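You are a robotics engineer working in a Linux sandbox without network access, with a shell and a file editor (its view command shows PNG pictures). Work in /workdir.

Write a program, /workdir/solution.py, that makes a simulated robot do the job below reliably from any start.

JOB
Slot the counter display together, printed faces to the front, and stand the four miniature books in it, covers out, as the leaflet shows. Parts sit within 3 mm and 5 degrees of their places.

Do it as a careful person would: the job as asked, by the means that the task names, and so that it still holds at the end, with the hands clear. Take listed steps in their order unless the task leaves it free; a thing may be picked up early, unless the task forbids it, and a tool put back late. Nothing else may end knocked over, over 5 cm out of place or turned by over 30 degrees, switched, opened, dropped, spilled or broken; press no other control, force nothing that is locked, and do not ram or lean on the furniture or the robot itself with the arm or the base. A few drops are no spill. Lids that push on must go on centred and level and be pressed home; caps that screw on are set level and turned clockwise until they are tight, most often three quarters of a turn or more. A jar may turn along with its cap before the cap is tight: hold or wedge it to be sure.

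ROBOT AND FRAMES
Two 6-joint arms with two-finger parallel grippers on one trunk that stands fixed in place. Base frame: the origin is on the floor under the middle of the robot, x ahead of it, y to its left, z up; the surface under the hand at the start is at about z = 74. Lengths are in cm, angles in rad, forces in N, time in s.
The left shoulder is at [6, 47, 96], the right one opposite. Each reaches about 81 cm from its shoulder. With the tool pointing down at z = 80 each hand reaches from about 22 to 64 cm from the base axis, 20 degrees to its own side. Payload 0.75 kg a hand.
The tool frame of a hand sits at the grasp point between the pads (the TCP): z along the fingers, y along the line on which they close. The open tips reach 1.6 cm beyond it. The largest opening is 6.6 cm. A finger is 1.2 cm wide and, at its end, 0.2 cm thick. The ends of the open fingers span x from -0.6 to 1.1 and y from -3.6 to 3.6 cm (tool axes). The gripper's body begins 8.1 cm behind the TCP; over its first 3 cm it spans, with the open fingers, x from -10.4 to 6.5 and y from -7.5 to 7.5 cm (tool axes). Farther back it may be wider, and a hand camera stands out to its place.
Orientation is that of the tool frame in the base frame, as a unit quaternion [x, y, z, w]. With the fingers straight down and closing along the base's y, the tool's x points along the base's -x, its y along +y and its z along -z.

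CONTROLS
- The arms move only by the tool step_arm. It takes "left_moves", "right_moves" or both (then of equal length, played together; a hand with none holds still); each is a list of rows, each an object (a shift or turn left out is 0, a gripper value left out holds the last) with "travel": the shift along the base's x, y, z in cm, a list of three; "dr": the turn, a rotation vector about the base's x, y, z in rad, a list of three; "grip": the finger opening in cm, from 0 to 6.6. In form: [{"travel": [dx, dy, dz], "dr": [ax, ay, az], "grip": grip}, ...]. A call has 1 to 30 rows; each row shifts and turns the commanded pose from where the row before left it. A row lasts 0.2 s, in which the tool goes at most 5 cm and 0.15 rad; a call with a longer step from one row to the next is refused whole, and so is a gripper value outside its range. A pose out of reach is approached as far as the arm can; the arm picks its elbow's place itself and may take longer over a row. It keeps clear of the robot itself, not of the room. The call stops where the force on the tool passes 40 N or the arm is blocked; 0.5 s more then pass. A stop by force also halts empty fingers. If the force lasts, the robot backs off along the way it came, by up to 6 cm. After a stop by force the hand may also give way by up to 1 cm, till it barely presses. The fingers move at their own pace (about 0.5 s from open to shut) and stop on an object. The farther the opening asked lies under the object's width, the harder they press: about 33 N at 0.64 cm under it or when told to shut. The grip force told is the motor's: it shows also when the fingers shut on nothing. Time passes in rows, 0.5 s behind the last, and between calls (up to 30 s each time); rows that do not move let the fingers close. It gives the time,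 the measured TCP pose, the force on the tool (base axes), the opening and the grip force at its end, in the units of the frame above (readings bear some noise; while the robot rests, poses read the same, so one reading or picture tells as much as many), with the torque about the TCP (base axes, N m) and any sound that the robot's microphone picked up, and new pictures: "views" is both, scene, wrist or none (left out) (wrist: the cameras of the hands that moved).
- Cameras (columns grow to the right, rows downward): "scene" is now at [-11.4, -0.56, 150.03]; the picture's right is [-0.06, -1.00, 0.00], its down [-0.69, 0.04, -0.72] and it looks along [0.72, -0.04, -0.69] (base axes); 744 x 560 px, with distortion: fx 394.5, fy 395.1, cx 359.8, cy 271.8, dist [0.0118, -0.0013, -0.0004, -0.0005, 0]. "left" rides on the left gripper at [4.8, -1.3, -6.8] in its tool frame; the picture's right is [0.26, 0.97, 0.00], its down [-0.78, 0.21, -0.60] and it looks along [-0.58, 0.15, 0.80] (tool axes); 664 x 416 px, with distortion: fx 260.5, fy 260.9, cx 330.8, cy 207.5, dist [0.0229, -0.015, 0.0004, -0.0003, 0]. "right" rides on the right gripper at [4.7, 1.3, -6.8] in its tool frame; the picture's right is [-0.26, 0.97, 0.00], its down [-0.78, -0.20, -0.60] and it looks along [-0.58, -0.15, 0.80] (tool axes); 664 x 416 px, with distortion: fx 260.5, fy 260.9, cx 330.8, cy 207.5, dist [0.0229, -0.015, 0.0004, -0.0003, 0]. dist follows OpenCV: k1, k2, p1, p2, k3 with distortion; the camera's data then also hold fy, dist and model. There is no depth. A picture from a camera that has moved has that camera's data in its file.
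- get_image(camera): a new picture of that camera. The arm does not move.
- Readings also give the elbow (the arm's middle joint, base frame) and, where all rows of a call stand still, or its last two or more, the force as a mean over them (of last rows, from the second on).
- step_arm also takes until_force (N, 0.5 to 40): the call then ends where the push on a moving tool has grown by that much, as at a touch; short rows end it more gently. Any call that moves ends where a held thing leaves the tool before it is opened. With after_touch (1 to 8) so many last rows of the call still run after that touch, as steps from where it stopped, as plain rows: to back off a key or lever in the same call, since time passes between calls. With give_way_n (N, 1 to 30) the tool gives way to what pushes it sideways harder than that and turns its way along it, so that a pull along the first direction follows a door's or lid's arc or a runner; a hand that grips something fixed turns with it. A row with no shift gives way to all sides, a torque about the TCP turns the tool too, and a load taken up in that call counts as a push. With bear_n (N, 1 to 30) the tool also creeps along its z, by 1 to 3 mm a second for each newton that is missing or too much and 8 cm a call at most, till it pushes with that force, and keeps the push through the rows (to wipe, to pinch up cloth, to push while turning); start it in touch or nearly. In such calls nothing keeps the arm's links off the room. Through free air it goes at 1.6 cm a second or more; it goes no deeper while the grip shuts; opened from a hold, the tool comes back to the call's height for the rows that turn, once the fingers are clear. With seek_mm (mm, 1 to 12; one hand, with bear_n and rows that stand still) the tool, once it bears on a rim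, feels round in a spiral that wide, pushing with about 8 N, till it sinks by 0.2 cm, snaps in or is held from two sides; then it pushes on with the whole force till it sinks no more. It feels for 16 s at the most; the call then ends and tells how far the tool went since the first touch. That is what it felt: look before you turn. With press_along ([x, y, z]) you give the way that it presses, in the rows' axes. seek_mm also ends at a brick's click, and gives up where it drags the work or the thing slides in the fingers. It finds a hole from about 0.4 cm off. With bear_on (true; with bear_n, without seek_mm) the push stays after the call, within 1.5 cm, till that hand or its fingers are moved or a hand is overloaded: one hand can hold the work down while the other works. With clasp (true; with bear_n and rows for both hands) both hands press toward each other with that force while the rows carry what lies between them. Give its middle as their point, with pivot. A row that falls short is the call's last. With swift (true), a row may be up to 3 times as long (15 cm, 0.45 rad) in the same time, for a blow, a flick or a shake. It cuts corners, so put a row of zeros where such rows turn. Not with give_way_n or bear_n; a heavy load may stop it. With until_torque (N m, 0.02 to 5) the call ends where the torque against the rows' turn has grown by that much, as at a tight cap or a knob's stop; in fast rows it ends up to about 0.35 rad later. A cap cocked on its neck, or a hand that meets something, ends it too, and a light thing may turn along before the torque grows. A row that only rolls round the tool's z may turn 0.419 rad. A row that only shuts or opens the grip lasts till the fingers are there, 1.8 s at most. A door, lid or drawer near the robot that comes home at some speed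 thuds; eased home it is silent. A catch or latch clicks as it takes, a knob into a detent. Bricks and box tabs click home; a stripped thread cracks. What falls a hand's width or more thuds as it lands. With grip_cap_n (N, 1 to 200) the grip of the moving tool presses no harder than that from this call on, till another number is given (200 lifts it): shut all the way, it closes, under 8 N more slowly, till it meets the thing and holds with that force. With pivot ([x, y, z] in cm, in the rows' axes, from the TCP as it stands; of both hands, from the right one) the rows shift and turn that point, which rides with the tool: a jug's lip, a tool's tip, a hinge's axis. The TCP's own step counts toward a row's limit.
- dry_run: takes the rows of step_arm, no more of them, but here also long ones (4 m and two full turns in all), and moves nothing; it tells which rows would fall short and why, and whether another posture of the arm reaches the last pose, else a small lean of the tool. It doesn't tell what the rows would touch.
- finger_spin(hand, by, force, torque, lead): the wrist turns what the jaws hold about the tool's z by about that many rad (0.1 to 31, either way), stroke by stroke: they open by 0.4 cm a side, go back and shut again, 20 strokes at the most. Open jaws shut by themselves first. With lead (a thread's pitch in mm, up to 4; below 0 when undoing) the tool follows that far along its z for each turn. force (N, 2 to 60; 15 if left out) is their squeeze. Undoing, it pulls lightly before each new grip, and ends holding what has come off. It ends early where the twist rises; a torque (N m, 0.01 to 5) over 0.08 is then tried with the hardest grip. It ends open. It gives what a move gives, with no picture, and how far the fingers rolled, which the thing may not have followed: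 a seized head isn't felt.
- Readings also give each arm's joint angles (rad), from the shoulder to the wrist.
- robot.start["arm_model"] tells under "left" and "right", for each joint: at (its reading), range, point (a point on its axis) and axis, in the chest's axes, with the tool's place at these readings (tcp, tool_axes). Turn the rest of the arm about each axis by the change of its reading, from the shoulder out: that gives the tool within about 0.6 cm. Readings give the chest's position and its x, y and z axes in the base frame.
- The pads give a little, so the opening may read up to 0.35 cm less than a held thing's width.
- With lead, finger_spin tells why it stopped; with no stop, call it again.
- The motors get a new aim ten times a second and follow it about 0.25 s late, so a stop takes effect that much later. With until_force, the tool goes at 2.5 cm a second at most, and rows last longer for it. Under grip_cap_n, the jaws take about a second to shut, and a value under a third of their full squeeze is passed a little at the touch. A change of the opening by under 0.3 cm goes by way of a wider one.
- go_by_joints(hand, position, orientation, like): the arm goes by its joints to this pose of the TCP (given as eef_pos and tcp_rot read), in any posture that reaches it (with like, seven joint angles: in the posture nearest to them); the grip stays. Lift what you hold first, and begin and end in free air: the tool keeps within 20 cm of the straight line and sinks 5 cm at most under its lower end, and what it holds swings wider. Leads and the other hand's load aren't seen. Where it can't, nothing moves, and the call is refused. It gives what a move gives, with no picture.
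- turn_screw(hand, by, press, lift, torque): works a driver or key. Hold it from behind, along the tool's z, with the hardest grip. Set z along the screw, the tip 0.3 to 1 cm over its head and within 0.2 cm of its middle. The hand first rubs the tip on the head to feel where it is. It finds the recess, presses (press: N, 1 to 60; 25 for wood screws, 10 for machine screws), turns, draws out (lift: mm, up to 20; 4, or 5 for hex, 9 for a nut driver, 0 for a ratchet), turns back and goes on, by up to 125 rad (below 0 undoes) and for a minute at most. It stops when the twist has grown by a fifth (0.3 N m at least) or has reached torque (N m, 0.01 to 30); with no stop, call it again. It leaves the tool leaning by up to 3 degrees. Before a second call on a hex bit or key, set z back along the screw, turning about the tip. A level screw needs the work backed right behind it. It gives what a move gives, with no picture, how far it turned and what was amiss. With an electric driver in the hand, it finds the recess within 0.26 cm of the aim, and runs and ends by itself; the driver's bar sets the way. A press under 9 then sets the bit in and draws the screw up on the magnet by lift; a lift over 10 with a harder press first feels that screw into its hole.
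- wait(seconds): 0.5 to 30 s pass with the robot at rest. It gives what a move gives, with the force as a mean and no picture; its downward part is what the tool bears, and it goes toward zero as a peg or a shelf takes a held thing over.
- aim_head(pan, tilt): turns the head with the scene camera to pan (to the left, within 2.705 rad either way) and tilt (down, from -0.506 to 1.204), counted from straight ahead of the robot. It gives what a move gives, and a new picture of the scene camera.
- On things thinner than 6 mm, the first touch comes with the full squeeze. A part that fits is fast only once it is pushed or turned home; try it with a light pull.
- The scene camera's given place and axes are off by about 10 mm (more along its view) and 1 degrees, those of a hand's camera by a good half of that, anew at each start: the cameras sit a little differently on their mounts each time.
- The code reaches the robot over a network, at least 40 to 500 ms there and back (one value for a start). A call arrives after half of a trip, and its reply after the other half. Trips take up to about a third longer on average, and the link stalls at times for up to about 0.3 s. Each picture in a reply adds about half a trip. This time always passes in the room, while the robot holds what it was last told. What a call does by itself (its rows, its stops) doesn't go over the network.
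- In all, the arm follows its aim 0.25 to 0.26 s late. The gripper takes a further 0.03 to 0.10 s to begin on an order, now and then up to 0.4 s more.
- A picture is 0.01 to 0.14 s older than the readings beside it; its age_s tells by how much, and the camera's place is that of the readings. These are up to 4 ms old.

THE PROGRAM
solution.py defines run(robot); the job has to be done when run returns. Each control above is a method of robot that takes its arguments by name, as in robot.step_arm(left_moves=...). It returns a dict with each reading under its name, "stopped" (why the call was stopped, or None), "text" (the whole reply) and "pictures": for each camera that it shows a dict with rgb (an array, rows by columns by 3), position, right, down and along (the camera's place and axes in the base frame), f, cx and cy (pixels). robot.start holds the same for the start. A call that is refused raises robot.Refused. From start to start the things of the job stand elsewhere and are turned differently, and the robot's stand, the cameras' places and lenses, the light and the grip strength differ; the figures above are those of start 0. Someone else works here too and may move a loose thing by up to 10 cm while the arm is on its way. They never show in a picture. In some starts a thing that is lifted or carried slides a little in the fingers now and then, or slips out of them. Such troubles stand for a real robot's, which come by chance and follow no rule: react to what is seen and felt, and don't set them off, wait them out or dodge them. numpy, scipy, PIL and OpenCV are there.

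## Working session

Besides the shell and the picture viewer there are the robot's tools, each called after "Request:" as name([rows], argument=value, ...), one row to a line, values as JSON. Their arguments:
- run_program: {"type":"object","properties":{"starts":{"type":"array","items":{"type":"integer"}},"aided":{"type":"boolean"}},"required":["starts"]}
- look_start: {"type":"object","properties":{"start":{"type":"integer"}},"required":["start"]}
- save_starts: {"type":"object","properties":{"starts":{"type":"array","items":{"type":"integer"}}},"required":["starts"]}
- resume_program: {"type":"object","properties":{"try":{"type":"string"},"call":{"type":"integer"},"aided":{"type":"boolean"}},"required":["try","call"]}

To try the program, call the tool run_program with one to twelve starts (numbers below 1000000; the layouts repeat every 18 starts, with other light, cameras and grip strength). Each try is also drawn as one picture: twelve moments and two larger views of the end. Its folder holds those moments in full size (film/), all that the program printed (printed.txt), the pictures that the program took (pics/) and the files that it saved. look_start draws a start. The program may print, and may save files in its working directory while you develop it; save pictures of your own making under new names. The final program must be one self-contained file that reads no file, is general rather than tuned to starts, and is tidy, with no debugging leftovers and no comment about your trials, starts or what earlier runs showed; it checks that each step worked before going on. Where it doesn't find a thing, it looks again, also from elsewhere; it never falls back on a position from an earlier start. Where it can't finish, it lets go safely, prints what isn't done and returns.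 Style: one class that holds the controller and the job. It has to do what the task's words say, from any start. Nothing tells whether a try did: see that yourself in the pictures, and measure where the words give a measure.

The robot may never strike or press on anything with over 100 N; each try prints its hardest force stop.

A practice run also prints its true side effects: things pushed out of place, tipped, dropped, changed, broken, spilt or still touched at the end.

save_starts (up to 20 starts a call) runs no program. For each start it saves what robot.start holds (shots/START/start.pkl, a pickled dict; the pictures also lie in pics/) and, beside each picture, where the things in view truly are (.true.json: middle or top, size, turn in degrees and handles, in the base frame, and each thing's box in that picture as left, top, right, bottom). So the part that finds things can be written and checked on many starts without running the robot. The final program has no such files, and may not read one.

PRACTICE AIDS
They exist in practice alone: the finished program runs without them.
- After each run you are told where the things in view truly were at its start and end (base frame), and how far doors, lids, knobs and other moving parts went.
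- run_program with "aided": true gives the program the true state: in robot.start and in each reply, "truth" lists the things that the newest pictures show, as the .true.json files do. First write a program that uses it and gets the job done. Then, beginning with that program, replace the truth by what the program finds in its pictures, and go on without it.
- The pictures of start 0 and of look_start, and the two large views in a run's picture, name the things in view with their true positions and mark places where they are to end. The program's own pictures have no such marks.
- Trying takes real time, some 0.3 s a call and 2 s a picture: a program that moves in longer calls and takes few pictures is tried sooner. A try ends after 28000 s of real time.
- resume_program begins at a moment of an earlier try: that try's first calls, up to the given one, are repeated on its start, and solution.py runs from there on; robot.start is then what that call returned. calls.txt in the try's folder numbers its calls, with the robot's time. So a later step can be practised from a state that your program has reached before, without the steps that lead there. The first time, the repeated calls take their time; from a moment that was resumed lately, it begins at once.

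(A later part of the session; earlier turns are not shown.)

Request:
run_program(starts=[68,69,70,71,73,76,78,79,80,81,82,85], aided=true)

```text
start 68: the program ran to its end; ended at 735 s after 391 calls; force stops 0; side effects: display plinth on the floor; picture: runs/026_start68/film.png
truly, at the start (base frame, cm): display plinth middle [54.1, 4.6, 75.0], turned -179.0 degrees; side panel middle [57.6, 31.8, 82.5], turned -83.0 degrees; side panel middle [58.5, 24.9, 82.5], turned -83.0 degrees; front lip middle [39.6, -17.4, 76.6], turned -103.0 degrees; middle panel middle [58.9, -21.7, 79.2], turned -103.0 degrees; back panel middle [64.5, -23.0, 83.3], turned -103.0 degrees; card step middle [45.4, -22.0, 77.8], turned -77.0 degrees; header sign middle [52.7, -20.3, 78.8], turned -103.0 degrees; red miniature book middle [48.2, 22.7, 78.9], turned -173.0 degrees; green miniature book middle [40.5, 31.2, 78.9], turned -173.0 degrees; yellow miniature book middle [47.0, 32.0, 78.9], turned -173.0 degrees; blue miniature book middle [41.7, 21.9, 78.9], turned -173.0 degrees; cross panel holder middle [52.2, -20.2, 75.0], turned -103.0 degrees; side panel holder middle [52.0, 27.9, 75.1], turned -83.0 degrees
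truly, at the end (base frame, cm): display plinth middle [47.3, -0.3, 3.3], turned 148.0 degrees; side panel middle [57.6, 31.8, 82.5], turned -83.0 degrees; side panel middle [58.5, 24.9, 82.5], turned -83.0 degrees; front lip middle [39.6, -17.4, 76.6], turned -103.0 degrees; middle panel middle [58.9, -21.7, 79.2], turned -103.0 degrees; back panel middle [64.5, -23.0, 83.3], turned -103.0 degrees; card step middle [45.4, -22.0, 77.8], turned -77.0 degrees; header sign middle [52.7, -20.3, 78.8], turned -103.0 degrees; red miniature book middle [48.2, 22.7, 78.9], turned -173.0 degrees; green miniature book middle [40.5, 31.2, 78.9], turned -173.0 degrees; yellow miniature book middle [47.0, 32.0, 78.9], turned -173.0 degrees; blue miniature book middle [41.7, 21.9, 78.9], turned -173.0 degrees; side panel holder middle [52.0, 27.9, 75.1], turned -83.0 degrees; cross panel holder middle [52.2, -20.2, 75.0], turned -103.0 degrees
Trouble: the left arm was stopped: stopped in row 30 (left hand): the held thing left the tool; the commanded pose is now the measured one
Trouble: the plinth does not come to its place
Trouble: the plinth does not come to its place
Trouble: the plinth does not come to its place
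Trouble: the plinth is not where it was
Trouble: the plinth is not to be seen
Trouble: the plinth is not to be seen
Not in place: left side, right side, step, back, middle, lip, header, red, green, yellow, blue

start 69: the program ran to its end; ended at 1002 s after 478 calls; force stops 0; side effects: none; picture: runs/026_start69/film.png
truly, at the start (base frame, cm): display plinth middle [37.5, -5.6, 75.0], turned 93.0 degrees; side panel middle [51.8, 26.8, 82.5], turned -94.0 degrees; side panel middle [51.4, 19.8, 82.5], turned -94.0 degrees; front lip middle [34.3, -30.2, 76.6], turned -94.0 degrees; middle panel middle [54.1, -31.4, 79.2], turned -94.0 degrees; back panel middle [59.9, -31.8, 83.3], turned -94.0 degrees; card step middle [40.8, -30.6, 77.8], turned -94.0 degrees; header sign middle [47.8, -31.0, 78.8], turned -94.0 degrees; red miniature book middle [39.5, 17.8, 78.9], turned 124.0 degrees; green miniature book middle [35.0, 28.6, 78.9], turned 176.0 degrees; yellow miniature book middle [41.5, 29.0, 78.9], turned 176.0 degrees; blue miniature book middle [34.4, 20.1, 78.9], turned 176.0 degrees; cross panel holder middle [47.3, -31.0, 75.0], turned -94.0 degrees; side panel holder middle [45.6, 24.1, 75.1], turned -94.0 degrees
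truly, at the end (base frame, cm): display plinth middle [36.2, -5.6, 75.0], turned -139.0 degrees; side panel middle [30.5, -10.5, 82.3], turned -139.0 degrees; side panel middle [41.9, -0.7, 82.3], turned -139.0 degrees; front lip middle [33.2, -2.1, 77.8], turned -139.0 degrees; middle panel middle [35.7, -5.0, 80.4], turned -139.0 degrees; back panel middle [38.7, -8.5, 84.5], turned -139.0 degrees; card step middle [37.2, -6.8, 79.0], turned 41.0 degrees; header sign middle [38.7, -8.5, 95.0], turned -139.0 degrees; red miniature book middle [39.8, -4.4, 86.1], turned 130.0 degrees; green miniature book middle [34.5, -9.1, 86.1], turned 130.0 degrees; yellow miniature book middle [37.3, -1.2, 80.1], turned 132.0 degrees; blue miniature book middle [31.7, -5.9, 80.1], turned 132.0 degrees; cross panel holder middle [47.3, -31.0, 75.0], turned -94.0 degrees; side panel holder middle [45.6, 24.1, 75.1], turned -94.0 degrees
Trouble: the right arm was stopped: stopped in row 14 (right hand): the held thing left the tool; the commanded pose is now the measured one
The display is assembled and the books are in it.

start 70: the program ran to its end; ended at 957 s after 464 calls; force stops 0; side effects: none; picture: runs/026_start70/film.png
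truly, at the start (base frame, cm): display plinth middle [53.8, -1.2, 75.0], turned -63.0 degrees; side panel middle [50.7, 25.9, 82.5], turned -92.0 degrees; side panel middle [50.5, 18.9, 82.5], turned -92.0 degrees; front lip middle [34.3, -27.0, 76.6], turned -87.0 degrees; middle panel middle [54.1, -26.0, 79.2], turned -87.0 degrees; back panel middle [59.9, -25.7, 83.3], turned -87.0 degrees; card step middle [34.9, 0.5, 77.0], turned 100.0 degrees; header sign middle [47.8, -26.3, 78.8], turned -87.0 degrees; red miniature book middle [40.0, 18.4, 78.9], turned 178.0 degrees; green miniature book middle [33.8, 28.0, 78.9], turned 178.0 degrees; yellow miniature book middle [39.5, 26.7, 78.9], turned -5.0 degrees; blue miniature book middle [33.5, 18.6, 78.9], turned 178.0 degrees; cross panel holder middle [47.3, -26.3, 75.0], turned -87.0 degrees; side panel holder middle [44.6, 22.9, 75.1], turned -92.0 degrees
truly, at the end (base frame, cm): display plinth middle [36.7, -2.2, 75.0], turned -133.0 degrees; side panel middle [31.6, -7.7, 82.3], turned -133.0 degrees; side panel middle [41.8, 3.2, 82.3], turned -133.0 degrees; front lip middle [33.3, 0.9, 77.8], turned -133.0 degrees; middle panel middle [36.1, -1.7, 80.4], turned -133.0 degrees; back panel middle [39.5, -4.9, 84.5], turned -133.0 degrees; card step middle [37.9, -3.4, 79.0], turned -133.0 degrees; header sign middle [39.4, -4.9, 95.0], turned -133.0 degrees; red miniature book middle [40.3, -0.7, 86.1], turned 138.0 degrees; green miniature book middle [35.3, -6.0, 86.1], turned 137.0 degrees; yellow miniature book middle [37.3, 2.2, 80.1], turned 137.0 degrees; blue miniature book middle [32.2, -3.1, 80.1], turned 137.0 degrees; side panel holder middle [44.6, 22.9, 75.1], turned -92.0 degrees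; cross panel holder middle [47.2, -26.3, 75.0], turned -87.0 degrees
The display is assembled and the books are in it.

start 71: the program ran to its end; ended at 901 s after 482 calls; force stops 0; side effects: none; picture: runs/026_start71/film.png
truly, at the start (base frame, cm): display plinth middle [52.5, -5.0, 75.0], turned -62.0 degrees; side panel middle [52.5, 27.9, 82.5], turned -84.0 degrees; side panel middle [53.2, 20.9, 82.5], turned -84.0 degrees; front lip middle [35.1, -32.8, 76.6], turned -85.0 degrees; middle panel middle [54.8, -31.2, 79.2], turned -85.0 degrees; back panel middle [60.5, -30.7, 83.3], turned -85.0 degrees; card step middle [29.3, -29.7, 77.0], turned 87.0 degrees; header sign middle [48.5, -31.7, 78.8], turned -85.0 degrees; red miniature book middle [42.9, 19.0, 78.9], turned -174.0 degrees; green miniature book middle [33.8, 28.8, 78.9], turned -114.0 degrees; yellow miniature book middle [41.9, 28.4, 78.9], turned -174.0 degrees; blue miniature book middle [36.4, 18.4, 78.9], turned -174.0 degrees; cross panel holder middle [48.0, -31.7, 75.0], turned -85.0 degrees; side panel holder middle [46.9, 24.2, 75.1], turned -84.0 degrees
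truly, at the end (base frame, cm): display plinth middle [36.0, -5.5, 75.0], turned -135.0 degrees; side panel middle [30.7, -10.8, 82.3], turned -135.0 degrees; side panel middle [41.2, -0.2, 82.3], turned -135.0 degrees; front lip middle [32.7, -2.2, 77.8], turned -135.0 degrees; middle panel middle [35.4, -5.0, 80.4], turned -135.0 degrees; back panel middle [38.6, -8.2, 84.5], turned -135.0 degrees; card step middle [37.1, -6.7, 79.0], turned -135.0 degrees; header sign middle [38.5, -8.3, 95.0], turned -135.0 degrees; red miniature book middle [39.6, -4.0, 86.1], turned 136.0 degrees; green miniature book middle [34.5, -9.1, 86.1], turned 135.0 degrees; yellow miniature book middle [36.6, -1.1, 80.1], turned 135.0 degrees; blue miniature book middle [31.4, -6.0, 80.1], turned 134.0 degrees; cross panel holder middle [48.0, -31.7, 75.0], turned -85.0 degrees; side panel holder middle [46.9, 24.1, 75.1], turned -84.0 degrees
Trouble: the plinth is not where it was
The display is assembled and the books are in it.

start 73: the program ran to its end; ended at 924 s after 461 calls; force stops 0; side effects: none; picture: runs/026_start73/film.png
truly, at the start (base frame, cm): display plinth middle [56.9, 3.0, 75.0], turned 85.0 degrees; side panel middle [57.2, 30.4, 82.5], turned -96.0 degrees; side panel middle [56.5, 23.4, 82.5], turned -96.0 degrees; front lip middle [39.5, -21.4, 76.6], turned -90.0 degrees; middle panel middle [59.3, -21.3, 79.2], turned -90.0 degrees; back panel middle [65.1, -21.2, 83.3], turned -90.0 degrees; card step middle [46.0, -21.4, 77.8], turned -90.0 degrees; header sign middle [53.0, -21.3, 78.8], turned -90.0 degrees; red miniature book middle [46.0, 23.7, 78.9], turned 174.0 degrees; green miniature book middle [40.5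, 33.7, 78.9], turned 174.0 degrees; yellow miniature book middle [46.9, 33.0, 78.9], turned 174.0 degrees; blue miniature book middle [39.5, 24.4, 78.9], turned 174.0 degrees; cross panel holder middle [52.5, -21.3, 75.0], turned -90.0 degrees; side panel holder middle [50.9, 27.9, 75.1], turned -96.0 degrees
truly, at the end (base frame, cm): display plinth middle [36.4, 1.8, 75.0], turned -136.0 degrees; side panel middle [31.0, -3.4, 82.3], turned -136.0 degrees; side panel middle [41.8, 7.0, 82.3], turned -136.0 degrees; front lip middle [33.2, 5.1, 77.8], turned -136.0 degrees; middle panel middle [35.9, 2.4, 80.4], turned -136.0 degrees; back panel middle [39.1, -1.0, 84.5], turned -136.0 degrees; card step middle [37.5, 0.7, 79.0], turned 44.0 degrees; header sign middle [39.1, -0.9, 95.0], turned -136.0 degrees; red miniature book middle [40.0, 3.1, 86.1], turned 135.0 degrees; green miniature book middle [34.9, -1.9, 86.1], turned 134.0 degrees; yellow miniature book middle [37.2, 6.2, 80.1], turned 134.0 degrees; blue miniature book middle [32.1, 1.3, 80.1], turned 135.0 degrees; side panel holder middle [50.9, 27.9, 75.1], turned -96.0 degrees; cross panel holder middle [52.6, -21.3, 75.0], turned -90.0 degrees
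The display is assembled and the books are in it.

start 76: the program ran to its end; ended at 939 s after 503 calls; force stops 0; side effects: none; picture: runs/026_start76/film.png
truly, at the start (base frame, cm): display plinth middle [46.2, -12.7, 75.0], turned 173.0 degrees; side panel middle [59.8, 14.6, 82.5], turned -100.0 degrees; side panel middle [58.6, 7.7, 82.5], turned -100.0 degrees; front lip middle [41.2, -39.8, 76.6], turned -77.0 degrees; middle panel middle [60.5, -35.4, 79.2], turned -77.0 degrees; back panel middle [66.1, -34.2, 83.3], turned -77.0 degrees; card step middle [43.9, -31.2, 77.8], turned 99.0 degrees; header sign middle [54.3, -36.8, 78.8], turned -77.0 degrees; red miniature book middle [48.1, 8.6, 78.9], turned 170.0 degrees; green miniature book middle [43.3, 18.9, 78.9], turned 170.0 degrees; yellow miniature book middle [49.7, 17.9, 78.9], turned 170.0 degrees; blue miniature book middle [41.2, 7.1, 78.9], turned 158.0 degrees; side panel holder middle [53.4, 12.5, 75.1], turned -100.0 degrees; cross panel holder middle [53.8, -36.9, 75.0], turned -77.0 degrees
truly, at the end (base frame, cm): display plinth middle [36.2, -10.2, 75.0], turned -137.0 degrees; side panel middle [30.6, -15.3, 82.3], turned -138.0 degrees; side panel middle [41.7, -5.1, 82.3], turned -138.0 degrees; front lip middle [33.1, -6.8, 77.8], turned -138.0 degrees; middle panel middle [35.6, -9.6, 80.4], turned -137.0 degrees; back panel middle [38.7, -13.0, 84.5], turned -137.0 degrees; card step middle [37.2, -11.2, 79.0], turned -138.0 degrees; header sign middle [38.6, -13.1, 95.0], turned -137.0 degrees; red miniature book middle [39.7, -8.9, 86.1], turned 133.0 degrees; green miniature book middle [34.4, -13.8, 86.1], turned 132.0 degrees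; yellow miniature book middle [36.9, -5.8, 80.1], turned 133.0 degrees; blue miniature book middle [31.6, -10.7, 80.1], turned 132.0 degrees; cross panel holder middle [53.8, -37.0, 75.0], turned -77.0 degrees; side panel holder middle [53.4, 12.5, 75.1], turned -100.0 degrees
The display is assembled and the books are in it.

start 78: the program ran to its end; ended at 1132 s after 569 calls; force stops 0; side effects: none; picture: runs/026_start78/film.png
truly, at the start (base frame, cm): display plinth middle [53.1, -3.4, 75.0], turned -61.0 degrees; side panel middle [51.6, 26.9, 82.5], turned -95.0 degrees; side panel middle [50.9, 19.9, 82.5], turned -95.0 degrees; front lip middle [35.3, -32.1, 76.6], turned -89.0 degrees; middle panel middle [55.1, -31.7, 79.2], turned -89.0 degrees; back panel middle [60.9, -31.6, 83.3], turned -89.0 degrees; card step middle [30.3, -41.4, 77.0], turned 89.0 degrees; header sign middle [48.8, -31.8, 78.8], turned -89.0 degrees; red miniature book middle [40.4, 20.1, 78.9], turned 175.0 degrees; green miniature book middle [34.8, 30.1, 78.9], turned 175.0 degrees; yellow miniature book middle [41.3, 29.4, 78.9], turned 175.0 degrees; blue miniature book middle [35.1, 18.7, 78.9], turned -180.0 degrees; cross panel holder middle [48.3, -31.8, 75.0], turned -89.0 degrees; side panel holder middle [45.3, 24.3, 75.1], turned -95.0 degrees; counter display leaflet middle [76.3, 5.1, 87.3], turned -90.0 degrees
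truly, at the end (base frame, cm): display plinth middle [35.9, -5.8, 75.0], turned -135.0 degrees; side panel middle [30.6, -11.2, 82.3], turned -135.0 degrees; side panel middle [41.1, -0.5, 82.3], turned -135.0 degrees; front lip middle [32.6, -2.6, 77.8], turned -134.0 degrees; middle panel middle [35.3, -5.3, 80.4], turned -134.0 degrees; back panel middle [38.5, -8.5, 84.5], turned -134.0 degrees; card step middle [36.9, -6.9, 79.0], turned -135.0 degrees; header sign middle [38.5, -8.6, 95.0], turned -134.0 degrees; red miniature book middle [39.3, -4.3, 86.1], turned 137.0 degrees; green miniature book middle [34.3, -9.5, 86.1], turned 135.0 degrees; yellow miniature book middle [36.6, -1.3, 80.1], turned 136.0 degrees; blue miniature book middle [31.4, -6.5, 80.1], turned 135.0 degrees; cross panel holder middle [48.3, -31.8, 75.0], turned -89.0 degrees; side panel holder middle [45.3, 24.3, 75.1], turned -95.0 degrees
Trouble: the plinth is not where it was
Trouble: the step is not where it was
Trouble: the step is not where it was
Trouble: the step is not where it was
Trouble: the red is not where it was
The display is assembled and the books are in it.

start 79: the program ran to its end; ended at 595 s after 311 calls; force stops 0; side effects: none; picture: runs/026_start79/film.png
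truly, at the start (base frame, cm): display plinth middle [49.1, -9.3, 75.0], turned -114.0 degrees; side panel middle [47.6, 22.1, 82.5], turned -93.0 degrees; side panel middle [47.3, 15.1, 82.5], turned -93.0 degrees; front lip middle [29.5, -38.8, 76.6], turned -80.0 degrees; middle panel middle [49.0, -35.4, 79.2], turned -80.0 degrees; back panel middle [54.7, -34.3, 83.3], turned -80.0 degrees; card step middle [32.2, -9.2, 77.0], turned -84.0 degrees; header sign middle [42.8, -36.5, 78.8], turned -80.0 degrees; red miniature book middle [36.7, 14.9, 78.9], turned 177.0 degrees; green miniature book middle [30.7, 24.6, 78.9], turned 177.0 degrees; yellow miniature book middle [37.2, 24.2, 78.9], turned 177.0 degrees; blue miniature book middle [30.2, 15.2, 78.9], turned 177.0 degrees; cross panel holder middle [42.3, -36.5, 75.0], turned -80.0 degrees; side panel holder middle [41.5, 19.3, 75.1], turned -93.0 degrees
truly, at the end (base frame, cm): display plinth middle [36.6, -6.3, 75.0], turned -138.0 degrees; side panel middle [31.0, -11.4, 82.3], turned -138.0 degrees; side panel middle [42.1, -1.3, 82.3], turned -138.0 degrees; front lip middle [36.1, -35.1, 74.9], turned -77.0 degrees; middle panel middle [36.0, -5.7, 80.4], turned -138.0 degrees; back panel middle [39.1, -9.2, 84.5], turned -138.0 degrees; card step middle [37.6, -7.4, 79.0], turned 42.0 degrees; header sign middle [42.8, -36.5, 78.8], turned -80.0 degrees; red miniature book middle [36.7, 14.9, 78.9], turned 177.0 degrees; green miniature book middle [30.7, 24.6, 78.9], turned 177.0 degrees; yellow miniature book middle [37.2, 24.2, 78.9], turned 177.0 degrees; blue miniature book middle [30.2, 15.2, 78.9], turned 177.0 degrees; cross panel holder middle [42.3, -36.6, 75.0], turned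 -80.0 degrees; side panel holder middle [41.5, 19.3, 75.1], turned -93.0 degrees
Trouble: the right arm was stopped: stopped in row 13 (right hand): the held thing left the tool; the commanded pose is now the measured one
Trouble: there is no way to grasp the lip
Trouble: there is no way to grasp the lip
Trouble: there is no way to grasp the lip
Trouble: there is no way to grasp the lip
Trouble: there is no way to grasp the lip
Trouble: there is no way to grasp the lip
Not in place: lip, header, red, green, yellow, blue

start 80: the program ran to its end; ended at 925 s after 487 calls; force stops 0; side effects: none; picture: runs/026_start80/film.png
truly, at the start (base frame, cm): display plinth middle [46.6, -2.2, 75.0], turned -87.0 degrees; side panel middle [59.5, 24.3, 82.5], turned -102.0 degrees; side panel middle [58.0, 17.4, 82.5], turned -102.0 degrees; front lip middle [39.8, -30.3, 76.6], turned -80.0 degrees; middle panel middle [59.3, -26.9, 79.2], turned -80.0 degrees; back panel middle [65.0, -25.9, 83.3], turned -80.0 degrees; card step middle [44.0, -24.8, 77.8], turned 108.0 degrees; header sign middle [53.1, -28.0, 78.8], turned -80.0 degrees; red miniature book middle [47.6, 18.8, 78.9], turned 168.0 degrees; green miniature book middle [43.2, 29.4, 78.9], turned 168.0 degrees; yellow miniature book middle [49.6, 28.0, 78.9], turned 168.0 degrees; blue miniature book middle [39.8, 19.1, 78.9], turned -106.0 degrees; cross panel holder middle [52.6, -28.0, 75.0], turned -80.0 degrees; side panel holder middle [53.0, 22.5, 75.1], turned -102.0 degrees
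truly, at the end (base frame, cm): display plinth middle [36.2, -5.7, 75.0], turned -136.0 degrees; side panel middle [30.8, -10.9, 82.3], turned -136.0 degrees; side panel middle [41.6, -0.5, 82.3], turned -136.0 degrees; front lip middle [33.0, -2.4, 77.8], turned -136.0 degrees; middle panel middle [35.6, -5.1, 80.4], turned -136.0 degrees; back panel middle [38.8, -8.4, 84.5], turned -136.0 degrees; card step middle [37.2, -6.8, 79.0], turned -136.0 degrees; header sign middle [38.9, -8.4, 95.0], turned -136.0 degrees; red miniature book middle [39.8, -4.2, 86.1], turned 134.0 degrees; green miniature book middle [34.6, -9.3, 86.1], turned 134.0 degrees; yellow miniature book middle [37.0, -1.2, 80.1], turned 135.0 degrees; blue miniature book middle [31.7, -6.2, 80.1], turned 134.0 degrees; cross panel holder middle [53.1, -27.9, 75.0], turned -80.0 degrees; side panel holder middle [53.0, 22.5, 75.1], turned -102.0 degrees
The display is assembled and the books are in it.

start 81: the program ran to its end; ended at 1283 s after 552 calls; force stops 0; side effects: none; picture: runs/026_start81/film.png
truly, at the start (base frame, cm): display plinth middle [48.4, -0.6, 75.0], turned 148.0 degrees; side panel middle [47.6, 27.0, 82.5], turned -95.0 degrees; side panel middle [47.1, 20.0, 82.5], turned -95.0 degrees; front lip middle [28.3, -27.9, 76.6], turned -85.0 degrees; middle panel middle [48.1, -26.2, 79.2], turned -85.0 degrees; back panel middle [53.8, -25.7, 83.3], turned -85.0 degrees; card step middle [34.8, -27.3, 77.8], turned -85.0 degrees; header sign middle [41.8, -26.7, 78.8], turned -85.0 degrees; red miniature book middle [36.5, 20.0, 78.9], turned 175.0 degrees; green miniature book middle [30.8, 29.9, 78.9], turned 175.0 degrees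; yellow miniature book middle [37.3, 29.4, 78.9], turned 175.0 degrees; blue miniature book middle [30.1, 20.6, 78.9], turned 175.0 degrees; cross panel holder middle [41.3, -26.8, 75.0], turned -85.0 degrees; side panel holder middle [41.4, 24.4, 75.1], turned -95.0 degrees
truly, at the end (base frame, cm): display plinth middle [35.9, -2.6, 75.0], turned -137.0 degrees; side panel middle [30.5, -7.7, 82.3], turned -137.0 degrees; side panel middle [41.3, 2.6, 82.3], turned -137.0 degrees; front lip middle [32.7, 0.7, 77.8], turned -137.0 degrees; middle panel middle [35.4, -2.0, 80.4], turned -137.0 degrees; back panel middle [38.5, -5.3, 84.5], turned -137.0 degrees; card step middle [37.0, -3.7, 79.0], turned 43.0 degrees; header sign middle [38.4, -5.4, 95.0], turned -136.0 degrees; red miniature book middle [39.5, -1.3, 86.1], turned 134.0 degrees; green miniature book middle [34.3, -6.1, 86.1], turned 134.0 degrees; yellow miniature book middle [36.7, 1.9, 80.1], turned 134.0 degrees; blue miniature book middle [31.4, -3.0, 80.1], turned 134.0 degrees; cross panel holder middle [41.2, -26.8, 75.0], turned -85.0 degrees; side panel holder middle [41.4, 24.4, 75.1], turned -95.0 degrees
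Trouble: the plinth does not come to its place
The display is assembled and the books are in it.

start 82: the program ran to its end; ended at 938 s after 471 calls; force stops 0; side effects: none; picture: runs/026_start82/film.png
truly, at the start (base frame, cm): display plinth middle [46.4, 3.2, 75.0], turned -139.0 degrees; side panel middle [57.0, 32.1, 82.5], turned -84.0 degrees; side panel middle [57.8, 25.2, 82.5], turned -84.0 degrees; front lip middle [38.2, -25.5, 76.6], turned -83.0 degrees; middle panel middle [57.8, -23.2, 79.2], turned -83.0 degrees; back panel middle [63.6, -22.5, 83.3], turned -83.0 degrees; card step middle [45.1, -29.9, 77.8], turned -81.0 degrees; header sign middle [51.6, -23.9, 78.8], turned -83.0 degrees; red miniature book middle [47.5, 23.1, 78.9], turned -174.0 degrees; green miniature book middle [41.5, 33.4, 78.9], turned 72.0 degrees; yellow miniature book middle [47.3, 34.3, 78.9], turned -161.0 degrees; blue miniature book middle [41.0, 22.4, 78.9], turned -174.0 degrees; side panel holder middle [51.4, 28.3, 75.1], turned -84.0 degrees; cross panel holder middle [51.1, -24.0, 75.0], turned -83.0 degrees
truly, at the end (base frame, cm): display plinth middle [36.5, -1.3, 75.0], turned -137.0 degrees; side panel middle [31.0, -6.4, 82.3], turned -137.0 degrees; side panel middle [41.9, 3.8, 82.3], turned -137.0 degrees; front lip middle [33.3, 2.1, 77.8], turned -137.0 degrees; middle panel middle [35.9, -0.7, 80.4], turned -137.0 degrees; back panel middle [39.0, -4.1, 84.5], turned -137.0 degrees; card step middle [37.4, -2.4, 79.0], turned 43.0 degrees; header sign middle [39.0, -4.1, 95.0], turned -137.0 degrees; red miniature book middle [40.1, 0.0, 86.1], turned 134.0 degrees; green miniature book middle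 [34.8, -4.9, 86.1], turned 134.0 degrees; yellow miniature book middle [37.2, 3.0, 80.1], turned 133.0 degrees; blue miniature book middle [31.9, -1.9, 80.1], turned 133.0 degrees; side panel holder middle [51.4, 28.3, 75.1], turned -84.0 degrees; cross panel holder middle [51.2, -23.9, 75.0], turned -83.0 degrees
The display is assembled and the books are in it.

start 85: the program ran to its end; ended at 1100 s after 496 calls; force stops 0; side effects: none; picture: runs/026_start85/film.png
truly, at the start (base frame, cm): display plinth middle [42.6, 9.1, 75.0], turned -7.0 degrees; side panel middle [52.3, 34.9, 82.5], turned -84.0 degrees; side panel middle [52.9, 27.9, 82.5], turned -84.0 degrees; front lip middle [33.6, -20.2, 76.6], turned -91.0 degrees; middle panel middle [53.4, -20.4, 79.2], turned -91.0 degrees; back panel middle [59.2, -20.5, 83.3], turned -91.0 degrees; card step middle [36.1, -6.1, 77.0], turned 2.0 degrees; header sign middle [47.1, -20.3, 78.8], turned -91.0 degrees; red miniature book middle [42.6, 26.1, 78.9], turned -174.0 degrees; green miniature book middle [35.2, 34.8, 78.9], turned -174.0 degrees; yellow miniature book middle [41.6, 35.4, 78.9], turned -174.0 degrees; blue miniature book middle [36.1, 25.4, 78.9], turned -174.0 degrees; cross panel holder middle [46.6, -20.3, 75.0], turned -91.0 degrees; side panel holder middle [46.6, 31.2, 75.1], turned -84.0 degrees
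truly, at the end (base frame, cm): display plinth middle [36.4, 4.9, 75.0], turned -132.0 degrees; side panel middle [31.4, -0.7, 82.3], turned -132.0 degrees; side panel middle [41.4, 10.5, 82.3], turned -132.0 degrees; front lip middle [33.0, 8.0, 77.8], turned -132.0 degrees; middle panel middle [35.8, 5.4, 80.4], turned -132.0 degrees; back panel middle [39.2, 2.3, 84.5], turned -132.0 degrees; card step middle [37.6, 3.8, 79.0], turned 48.0 degrees; header sign middle [39.2, 2.3, 95.0], turned -132.0 degrees; red miniature book middle [39.9, 6.5, 86.1], turned 139.0 degrees; green miniature book middle [35.2, 1.0, 86.1], turned 138.0 degrees; yellow miniature book middle [36.7, 9.3, 80.1], turned 139.0 degrees; blue miniature book middle [32.1, 4.0, 80.1], turned 139.0 degrees; side panel holder middle [46.6, 31.2, 75.1], turned -84.0 degrees; cross panel holder middle [46.6, -20.3, 75.0], turned -91.0 degrees
Trouble: the step is not where it was
Trouble: the step is not where it was
Trouble: the step is not where it was
Trouble: the step is not where it was
Trouble: there is no way to grasp the step
The display is assembled and the books are in it.
```

```bash
cd /workdir && ./sm 026 | cut -c1-900
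```

```text
== runs/026_start68

  Trouble: the left arm was stopped: stopped in row 30 (left hand): the held thing left the tool; the commanded pose is now the measured one 
  at [assemble, set_plinth, set_plinth, drag, drag, play, send] 
  Trouble: the plinth does not come to its place 
  at [assemble, set_plinth, set_plinth] 
  Trouble: the plinth does not come to its place 
  at [assemble, set_plinth, set_plinth] 
  Trouble: the plinth does not come to its place 
  at [assemble, set_plinth, set_plinth] 
  Trouble: the plinth is not where it was 
  at [assemble, set_plinth, set_plinth, drag, drag, expect] 
  Trouble: the plinth is not to be seen 
  at [recover, recover, take_stock, seek] 
  Trouble: the plinth is not to be seen 
  at [recover, recover, take_stock, seek] 
  Not in place: left side, right side, step, back, middle, lip, header, red, green, yellow, blue 

== runs/026_start69

  Trouble: the right arm was stopped: stopped in row 14 (right hand): the held thing left the tool; the commanded pose is now the measured one 
  at [assemble, set_plinth, set_plinth, drag, drag, play, send] left side@185(.07) right side@246(.05) step@334(.09) back@432(.05) middle@523(.00) lip@607(.00) header@684(.03) yellow@772(.14) green@842(.04) blue@914(.13) red@977(.11) left side [.04 .02 .] right side [-.04 -.02 .] step [.03 .06 .] yaw -180 back [.02 .03 .] middle [-.02 .02 .] lip [-.03 -.03 -.] header [.02 .03 .] red [.1 -.04 -.] yaw -1 green [-.02 .03 -.] yaw -1 yellow [-.12 .07 -.] yaw 1 blue [-.01 -.06 -.] yaw 1 
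  The display is assembled and the books are in it. 

== runs/026_start70
put-step left side@168(.01) right side@223(.05) step@293(.12) back@359(.04) middle@428(.00) lip@513(.00) header@574(.04) red@673(.06) yellow@750(.10) green@818(.32) green@866(.08) blue@934(.12) left side [.05 -.07 .] right side [.02 0 .] step [.06 .2 .] back [.07 .09 .] middle [.04 .02 .] tilt 1 lip [.05 -.02 -.] header [.13 .02 .] red [.05 .11 -.] yaw 1 green [.13 .07 -.] yellow [-.03 .11 -.] blue [.13 -.01 -.] 
  The display is assembled and the books are in it. 

== runs/026_start71

  Trouble: the plinth is not where it was 
  at [assemble, set_plinth, set_plinth, drag, drag, expect] left side@140(.04) right side@226(.02) step@288(.04) back@353(.03) middle@417(.00) lip@495(.00) header@551(.22) red@632(.07) yellow@701(.07) green@768(.20) green@809(.02) blue@880(.18) left side [-.07 -.08 .] right side [. 0 .] step [.07 .13 .] back [.07 -.05 .] middle [.07 .02 .] lip [0 -.09 -.] header [.21 -.05 .] red [-.01 -.02 -.] yaw 1 green [.01 -.02 -.] yellow [.06 -.02 -.] blue [.01 -.23 -.] yaw -1 
  The display is assembled and the books are in it. 

== runs/026_start73
left side@154(.00) right side@213(.00) step@301(.07) back@411(.05) middle@501(.01) lip@569(.02) header@634(.05) red@714(.12) yellow@779(.04) blue@838(.17) green@905(.03) left side [.01 0 .] right side [-.01 0 .] step [-.03 .06 .] yaw -180 back [. .09 .] middle [-.06 .02 .] lip [.01 -.02 -.] header [-.07 .02 .] red [.11 .07 -.] yaw 1 green [.05 .12 -.] yellow [-.03 .06 -.] blue [-.16 .04 -.] yaw 1 
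  The display is assembled and the books are in it. 

== runs/026_start76
left side@192(.02) right side@253(.11) step@328(.16) back@394(.02) middle@455(.00) lip@527(.00) header@588(.06) red@659(.17) yellow@722(.07) green@780(.15) blue@868(.26) blue@916(.18) left side [.02 0 .] yaw -1 right side [-.09 -.07 .] yaw -1 step [-.05 -.09 .] yaw -1 back [.08 -.05 .] middle [.03 -.05 .] lip [-.05 -.02 -.] yaw -1 header [.22 -.04 .] red [.15 -.06 -.] green [.17 -.09 -.] yaw -1 yellow [.09 -.07 -.] blue [.11 -.1 -.] yaw -1 
  The display is assembled and the books are in it. 

== runs/026_start78

  Trouble: the plinth is not where it was 
  at [assemble, set_plinth, set_plinth, drag, drag, expect] left side@156(.00) right side@217(.06) 
  Trouble: the step is not where it was 
  at [assemble, fit_in, fit_in, fetch, take, take, reach, expect] 
  Trouble: the step is not where it was 
  at [assemble, fit_in, fit_in, fetch, take, take, reach, expect] 
  Trouble: the step is not where it was 
  at [assemble, fit_in, fit_in, fetch, take, take, reach, expect] step@380(.13) back@455(.01) middle@520(.00) lip@596(.00) header@668(.11) 
  Trouble: the red is not where it was 
  at [assemble, fit_in, fit_in, fetch, take, take, reach, expect] red@779(.16) yellow@844(.13) green@952(.16) blue@1028(.30) blue@1074(.25) blue@1112(.09) left side [-.07 -.08 .] right side [.07 -.07 .] step [.07 -.02 .] back [.07 -.05 .] yaw 1 middle [.07 .02 .] yaw 1 lip [.07 -.02 -.] yaw 1 header [.14 .02 .] yaw 1 red [.14 -.16 -.] yaw 2 green [.15 -.02 -.] yellow [-.08 -.02 -.] yaw 1 blue [.08 -.02 -.] 
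  The display is assembled and the books are in it. 

== runs/026_start79
put-step left side@156(.07) right side@206(.00) step@278(.20) step@313(.09) back@382(.09) middle@461(.01) 
  Trouble: the right arm was stopped: stopped in row 13 (right hand): the held thing left the tool; the commanded pose is now the measured one 
  at [assemble, fit_in, fit_in, fetch, travel, play, send] 
  Trouble: there is no way to grasp the lip 
  at [assemble, fit_in, fit_in, fetch, take, take] 
  Trouble: there is no way to grasp the lip 
  at [assemble, fit_in, fit_in, fetch, take, take] 
  Trouble: there is no way to grasp the lip 
  at [assemble, fit_in, fit_in, fetch, take, take] 
  Trouble: there is no way to grasp the lip 
  at [assemble, fit_in, fit_in, fetch, take, take] 
  Trouble: there is no way to grasp the lip 
  at [assemble, fit_in, fit_in, fetch, take, take] 
  Trouble: there is no way to grasp the lip 
  at [assemble, fit_in, fit_in, fetch, take, take] left side [-.04 -.07 .] right side [.04 -.07 .] step [-.01 -.01 .] yaw -180 back [.08 .03 .] middle [.04 -.05 .] 
  Not in place: lip, header, red, green, yellow, blue 

== runs/026_start80
put-step left side@159(.04) right side@210(.05) step@277(.14) back@409(.07) middle@485(.00) lip@579(.00) header@643(.16) red@708(.13) yellow@769(.12) green@831(.04) blue@904(.13) left side [.01 0 .] right side [-.01 0 .] step [.04 -.01 .] back [.01 -.05 .] middle [.01 -.05 .] lip [.01 -.02 -.] header [-.07 .02 .] red [-.03 -.08 -.] green [.05 -.02 -.] yellow [-.1 -.01 -.] yaw 1 blue [-.02 -.1 -.] 
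  The display is assembled and the books are in it. 

== runs/026_start81

  Trouble: the plinth does not come to its place 
  at [assemble, set_plinth, set_plinth] left side@325(.02) right side@405(.01) step@493(.14) back@592(.06) middle@688(.01) lip@791(.02) header@872(.10) red@966(.04) yellow@1037(.08) green@1115(.24) green@1161(.05) blue@1255(.06) left side [-.12 0 .] right side [.05 .07 .] step [-.05 .05 .] yaw -180 back [-.06 -.05 .] middle [-.04 .02 .] lip [.09 -.02 -.] header [.08 -.05 .] yaw 1 red [.08 0 -.] yaw 1 green [-.04 -.03 -.] yaw 1 yellow [-.05 -.08 -.] yaw 1 blue [-.04 -.11 -.] yaw 1 
  The display is assembled and the books are in it. 

== runs/026_start82
left side@181(.02) right side@241(.00) step@323(.08) back@412(.02) middle@492(.00) lip@572(.00) header@641(.03) red@712(.04) yellow@776(.07) green@853(.03) blue@916(.08) left side [-.05 -.07 .] right side [-.02 0 .] step [.09 -.08 .] yaw -180 back [.08 -.05 .] middle [.03 -.05 .] lip [.02 -.09 -.] header [.08 -.05 .] red [.08 0 -.] yaw 1 green [.1 -.03 -.] yaw 1 yellow [.16 0 -.] blue [.17 -.03 -.] 
  The display is assembled and the books are in it. 

== runs/026_start85

  Trouble: the step is not where it was 
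  at [assemble, set_plinth, set_plinth, shelve_step, take, take, reach, expect] 
  Trouble: the step is not where it was 
  at [assemble, set_plinth, set_plinth, shelve_step, take, take, reach, expect] 
  Trouble: the step is not where it was 
  at [assemble, set_plinth, set_plinth, shelve_step, take, take, reach, expect] 
  Trouble: the step is not where it was 
  at [assemble, set_plinth, set_plinth, shelve_step, take, take, reach, expect] put-step left side@271(.04) right side@342(.00) step@430(.18) 
  Trouble: there is no way to grasp the step 
  at [assemble, fit_in, fit_in, fetch, take, take] back@525(.02) middle@616(.01) lip@704(.00) header@780(.06) red@856(.06) yellow@933(.09) green@1007(.12) blue@1076(.04) left side [-.03 .01 .] right side [.03 -.01 .] step [.01 .13 .] yaw -180 back [.06 .02 .] middle [.03 .02 .] lip [-.03 -.02 -.] header [.06 .02 .] red [.07 .03 -.] yaw 1 green [.1 .22 -.] yellow [.13 -.05 -.] yaw 1 blue [-.05 .08 -.] yaw 1 
  The display is assembled and the books are in it. 
```

```bash
cd /workdir && W=200 ./lg2 026_start68 | cut -c1-200 | grep -v "^\[[0-9]* [0-9]*s\] \(cross\|lip\|header\|middle\|back\|side\|left\|right\|step\|red\|green\|yellow\|blue\)" | head -150
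```

```text
[4 8s] reckon left [1. 0 . -8. -3. 6.]
[5 12s] reckon right [3. 2. 0 . -4. .]
[10 12s] fit#1 scene+left+right cross holder 274/0.75 moved [.02 -.02 0 0 0 -.01] err [.22 .04 -.01] .6 9.7s
[10 12s] plinth [54.18 4.73 74.01] -179 err [.08 .13 .01] .4 vote 1.10
[10 12s] DRAG [54.18 4.73] -179 to [36. 2.5]
[13 42s] fit#2 left+scene plinth 374/0.76 moved [-.04 -.24 0 0 0 .08] err [.12 .36 .01] .5 .8s
[14 47s] stroke l miss [. .13 .05] rot [.1 0 .]
[16 47s] fit#3 left+scene plinth 375/0.75 moved [.03 .07 0 -.01 0 .14] err [.09 .29 .01] .6 .9s
[17 52s] stroke l miss [-.23 -.25 -.07] rot [.1 -.2 .8]
[18 54s] stroke l miss [.24 .04 .13] rot [.4 .1 -.]
[19 58s] THRUST l miss [-.23 .01 -.18] rot [0 -.6 .3]
[20 60s] gap left .0 -> 2.3
!! Trouble: the left arm was stopped: stopped in row 30 (left hand): the held thing left the tool; the commanded pose is now the measured one
!! at ['assemble', 'set_plinth', 'set_plinth', 'drag', 'drag', 'play', 'send']
[21 66s] RECOVER
[23 73s] reckon left [0 0 3. -2. 0 -12.]
[26 73s] fit#4 scene+left+right cross holder 275/0.76 plinth 242/0.08 moved [.02 -.01 0 .01 -.01 -.08] err [.21 .02 -.01] .5 2.5s
[26 73s] fit#5 scene+left+right plinth 342/0.59 moved [-.06 0 0 .04 0 -179.86] err [-.11 .09 .1] -.2 2.3s
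[26 73s] plinth [36.09 1.89 74.] -164 err [-.11 .09 .1] -.2 vote 2.62
[26 73s] DRAG [36.09 1.89] -164 to [36. 2.5]
[27 88s] reckon left [. 0 4. 0 -4. 6.]
[29 88s] fit#6 left+scene plinth 388/0.62 moved [.07 -.17 0 . 0 .08] err [-.22 .23 .1] -.1 .5s
[30 92s] stroke l miss [-.09 -.09 -.14] rot [.4 -.3 .]
[32 92s] fit#7 left+scene plinth 325/0.50 moved [-.01 .01 0 0 . .17] err [-.21 .22 .1] .0 .5s
[33 97s] stroke l miss [.04 -.1 .19] rot [-.3 .2 .1]
[34 100s] stroke l miss [-.31 -.06 -.1] rot [-.4 -.5 .1]
[35 103s] THRUST l miss [-.19 -.02 -.1] rot [-.4 .3 -.1]
[36 104s] gap left .0 -> 2.31
[39 111s] gap left 2.7 -> 2.71
[42 113s] fit#8 left+scene plinth 326/0.16 moved [. 0 . 0 . .] err [2.1 1.4 .1] 7.0 .7s
[42 113s] fit#9 left+scene plinth 402/0.46 moved [2.45 -.77 .01 .06 .06 -4.79] err [-.18 .22 .11] 2.2 .8s
[42 113s] DRAG [33.72 1.32] -140 to [36. 2.5]
[43 117s] reckon left [. 0 . 0 . 5.]
[45 117s] fit#10 left+scene plinth 410/0.44 moved [.13 .17 0 .01 0 -2.26] err [-.17 0 .11] -.1 .5s
[46 122s] stroke l miss [.06 -.03 .08] rot [. .1 .1]
[48 122s] fit#11 left+scene plinth 329/0.35 moved [. 0 . 0 . .] err [-.17 0 .11] -.1 .7s
[48 122s] fit#12 left+scene plinth 331/0.43 moved [.01 -.2 .01 .06 .04 .26] err [-.3 .15 .13] .2 .6s
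[49 127s] stroke l miss [.07 .11 .12] rot [-.1 .3 -.2]
[50 130s] stroke l miss [-.03 -.05 -.08] rot [0 .1 -.1]
[51 134s] THRUST l miss [-.18 .01 -.29] rot [.1 -.2 -.2]
[52 135s] gap left .0 -> .0
[54 137s] gap left 2.7 -> 2.71
[57 140s] fit#13 left+scene plinth 402/0.59 moved [.13 .03 0 .01 0 .25] err [-.29 .14 .13] .5 .7s
[57 140s] DRAG [33.51 1.14] -142 to [36. 2.5]
[60 143s] fit#14 left+scene plinth 399/0.54 moved [.03 .06 0 .01 0 -.2] err [-.27 .08 .13] .3 .9s
[61 148s] stroke l miss [.02 .04 -.12] rot [. .1 .2]
[63 148s] fit#15 left+scene plinth 336/0.43 moved [-.08 -.01 0 . 0 .] err [-.21 .13 .13] .3 .7s
[64 152s] stroke l miss [-.14 .13 -.16] rot [.3 0 -.5]
[65 155s] stroke l miss [.08 -.1 .06] rot [.2 .3 -.2]
[66 157s] stroke l miss [-.08 -.03 .01] rot [.3 .1 -.3]
[67 161s] THRUST l miss [-.27 -.03 -.32] rot [.3 0 -.3]
[69 163s] gap left 2.7 -> 2.69
[72 166s] fit#16 left+scene plinth 387/0.56 moved [.14 -.02 0 . 0 .22] err [-.23 .16 .13] .5 .7s
[72 166s] DRAG [33.48 1.06] -142 to [36. 2.5]
[75 169s] fit#17 left+scene plinth 408/0.54 moved [.01 .08 0 .01 0 -.3] err [-.18 .09 .13] .2 .6s
[76 174s] stroke l miss [-.05 .02 -.12] rot [. 0 -.2]
[78 174s] fit#18 left+scene plinth 332/0.45 moved [-.08 -.1 0 . 0 .42] err [-.18 .23 .13] .6 1.5s
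[79 178s] stroke l miss [-.09 .03 -.19] rot [.3 -.1 -.7]
[80 182s] THRUST l miss [-.04 0 -.02] rot [.4 .1 -.5]
[81 183s] gap left .0 -> 2.32
[84 187s] gap left 2.7 -> 2.67
[87 189s] fit#19 left+scene plinth 315/0.17 moved [. 0 . 0 . .] err [2.2 1.7 .1] 6.0 .5s
[87 189s] fit#20 left+scene plinth 402/0.50 moved [2.76 -.42 .02 .05 .07 -4.7] err [-.05 .05 .12] 1.3 .9s
[87 189s] DRAG [33.75 .85] -140 to [36. 2.5]
[90 193s] fit#21 left+scene plinth 410/0.54 moved [.05 -.02 0 .01 0 -1.25] err [-.1 .03 .12] .1 .5s
[91 197s] stroke l miss [.1 -.1 .19] rot [-.1 .4 .2]
[93 197s] fit#22 left+scene plinth 318/0.46 moved [-.05 -.02 0 .01 0 -.55] err [-.08 .08 .12] -.5 .6s
[94 202s] stroke l miss [-.02 .14 -.09] rot [-.1 -.1 -.5]
[95 204s] stroke l miss [-.1 -.03 -.2] rot [. -.4 .2]
[96 208s] THRUST l miss [.05 .09 .01] rot [0 .2 -.4]
[97 209s] gap left .0 -> 2.3
[100 214s] gap left 2.7 -> 2.7
[103 216s] fit#23 left+scene plinth 323/0.13 moved [. 0 . 0 . .] err [2.2 1.9 .1] 5.0 1.1s
[103 216s] fit#24 left+scene plinth 406/0.46 moved [2.9 -.55 .01 .05 .04 -3.95] err [-.25 .24 .11] 1.1 .8s
[103 216s] DRAG [33.56 .84] -139 to [36. 2.5]
[104 220s] reckon left [. 0 . 0 2. -3.]
[106 220s] fit#25 left+scene plinth 408/0.55 moved [.07 .1 0 .01 0 -1.78] err [-.23 .12 .11] -.7 1.0s
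[107 225s] stroke l miss [.19 -.11 .2] rot [-.1 -.1 -.1]
[109 225s] fit#26 left+scene plinth 317/0.46 moved [-.11 -.01 0 .01 0 .27] err [-.15 .2 .11] -.5 .7s
[110 229s] stroke l miss [-.17 .2 -.06] rot [-.1 -.2 -.8]
[111 232s] stroke l miss [-.04 -.35 -.11] rot [.1 -.2 -.1]
[112 235s] stroke l miss [-.2 -.19 -.2] rot [.3 -.2 -.7]
[113 237s] stroke l miss [.21 -.1 .14] rot [.3 .4 -.4]
[114 241s] THRUST l miss [-.36 .04 -.43] rot [.6 -.6 -.7]
[116 243s] gap left 2.7 -> 2.66
[119 246s] fit#27 left+scene plinth 382/0.57 moved [.11 -.05 0 . 0 .85] err [-.16 .26 .12] .4 .5s
!! Trouble: the plinth does not come to its place
!! at ['assemble', 'set_plinth', 'set_plinth']
[119 246s] RECOVER
[121 254s] reckon left [. -4. 0 -5. 0 5.]
[124 254s] fit#28 scene+left+right cross holder 273/0.77 moved [-.01 .05 0 -.01 0 -.19] err [.25 .02 -.01] .3 2.7s
[124 254s] plinth [33.66 .44 74.01] -140 err [-.04 -.05 .11] -.4 vote 3.90
[124 254s] DRAG [33.66 .44] -140 to [36. 2.5]
[127 264s] fit#29 left+scene plinth 364/0.55 moved [-.16 -.24 0 . .01 .56] err [-.07 .24 .12] .1 1.5s
[128 268s] stroke l miss [-.04 .1 .09] rot [-.1 .1 -.1]
[130 268s] fit#30 left+scene plinth 330/0.46 moved [.01 .05 0 .01 0 -.18] err [-.05 .2 .12] -.1 .8s
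[131 274s] THRUST l miss [.2 .04 .16] rot [-.3 .5 -.3]
[132 276s] gap left .0 -> 2.31
[135 279s] gap left 2.7 -> 2.69
[138 282s] fit#31 left+scene plinth 321/0.16 moved [. 0 . 0 . .] err [2.3 1.8 .1] 5.0 .6s
[138 282s] fit#32 left+scene plinth 404/0.44 moved [2.81 -.52 .02 .04 .05 -3.56] err [-.05 .18 .12] 1.4 .6s
[138 282s] DRAG [33.65 .88] -139 to [36. 2.5]
[141 286s] fit#33 left+scene plinth 401/0.58 moved [.16 .03 0 .01 0 -1.71] err [-.15 .05 .12] -.3 .6s
[142 290s] stroke l miss [-.05 -.08 .03] rot [-.1 -.3 .3]
[144 290s] fit#34 left+scene plinth 314/0.45 moved [-.03 .04 0 .01 0 .2] err [-.1 .04 .12] -.1 .6s
[145 295s] stroke l miss [-.06 .12 .11] rot [.3 0 -.1]
[146 297s] stroke l miss [.16 .03 .08] rot [.2 .6 -.3]
[147 301s] THRUST l miss [-.23 -.15 -.46] rot [.7 -.4 -.4]
[149 303s] gap left 2.7 -> 2.7
[152 306s] fit#35 left+scene plinth 396/0.54 moved [.09 -.07 0 . 0 .13] err [-.22 .04 .12] .1 .5s
[152 306s] DRAG [33.48 .74] -140 to [36. 2.5]
[155 309s] fit#36 left+scene plinth 400/0.53 moved [-.05 .01 0 .01 0 .03] err [-.18 .06 .13] .1 .6s
[156 313s] stroke l miss [.13 -.02 .09] rot [-.1 .1 .3]
[158 313s] fit#37 left+scene plinth 326/0.44 moved [-.06 .06 0 . 0 -.08] err [-.1 .05 .13] .0 .5s
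[159 318s] stroke l miss [-.12 0 -.13] rot [.4 .2 -.1]
[160 321s] THRUST l miss [-.03 -.02 -.17] rot [.6 .1 -.3]
[161 323s] gap left .0 -> 2.28
[164 327s] gap left 2.7 -> 2.66
[167 329s] fit#38 left+scene plinth 323/0.15 moved [. 0 . 0 . .] err [2.2 1.6 .1] 5.0 1.2s
[167 329s] fit#39 left+scene plinth 367/0.63 moved [2.74 -.53 .01 .05 0 -4.95] err [-.11 .04 .11] .0 .8s
[167 329s] DRAG [33.69 .94] -140 to [36. 2.5]
[170 332s] fit#40 left+scene plinth 404/0.56 moved [-.01 0 . .01 0 -.36] err [-.1 .05 .11] -.3 .6s
[171 337s] stroke l miss [-.07 -.19 -.23] rot [.5 -.2 -.2]
[173 337s] fit#41 left+scene plinth 316/0.46 moved [-.05 .04 0 .01 0 .1] err [-.03 .05 .12] -.2 .7s
[174 341s] stroke l miss [-.3 .12 -.26] rot [.2 -.6 -.2]
[175 344s] stroke l miss [-.11 -.23 -.32] rot [.2 -.5 .2]
[176 347s] stroke l miss [-.14 -.22 -.26] rot [.1 -.5 .2]
[177 349s] stroke l miss [0 -.02 .02] rot [-.1 .4 .]
[178 353s] THRUST l miss [.28 .09 .11] rot [-.2 .5 .1]
[179 354s] gap left .0 -> 2.27
[182 359s] gap left 2.7 -> 2.68
[185 361s] fit#42 left+scene plinth 319/0.18 moved [. 0 . 0 . .] err [2.2 2. .1] 6.0 .6s
[185 361s] fit#43 left+scene plinth 395/0.55 moved [2.89 -.29 .01 .03 .01 -5.42] err [-.06 .16 .11] .6 .5s
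[185 361s] DRAG [33.74 .66] -140 to [36. 2.5]
[186 365s] reckon left [. 0 -5. -1. 5. .]
[188 365s] fit#44 left+scene plinth 406/0.54 moved [.02 -.02 0 .01 0 -.18] err [-.09 .16 .11] .4 .9s
[189 369s] stroke l miss [.21 -.09 .2] rot [-.1 .1 .2]
[191 369s] fit#45 left+scene plinth 313/0.50 moved [-.12 .06 0 .01 0 -.02] err [.05 .2 .11] .4 .5s
[192 374s] stroke l miss [.2 .11 .17] rot [.3 .4 -.2]
[193 376s] stroke l miss [.01 -.21 -.06] rot [.2 -.4 .4]
[194 379s] stroke l miss [-.1 .08 .05] rot [.3 .1 -.1]
[195 383s] THRUST l miss [-.16 -.28 -.32] rot [.7 -.3 .2]
[197 385s] gap left 2.7 -> 2.71
[200 388s] fit#46 left+scene plinth 406/0.56 moved [.27 -.01 0 .01 0 .36] err [-.07 .13 .12] .7 .8s
[200 388s] DRAG [33.63 .53] -140 to [36. 2.5]
[201 391s] reckon left [. 0 . 0 3. .]
[203 391s] fit#47 left+scene plinth 406/0.55 moved [-.02 .02 0 .01 0 -.35] err [-.04 .12 .12] .4 .7s
[204 395s] stroke l miss [-.25 -.24 -.22] rot [.3 -.5 -.1]
[206 395s] fit#48 left+scene plinth 311/0.46 moved [-.05 .06 0 .01 0 -.02] err [.04 .11 .12] .4 .7s
[207 400s] stroke l miss [-.3 -.09 -.18] rot [.4 -.8 -.2]
```

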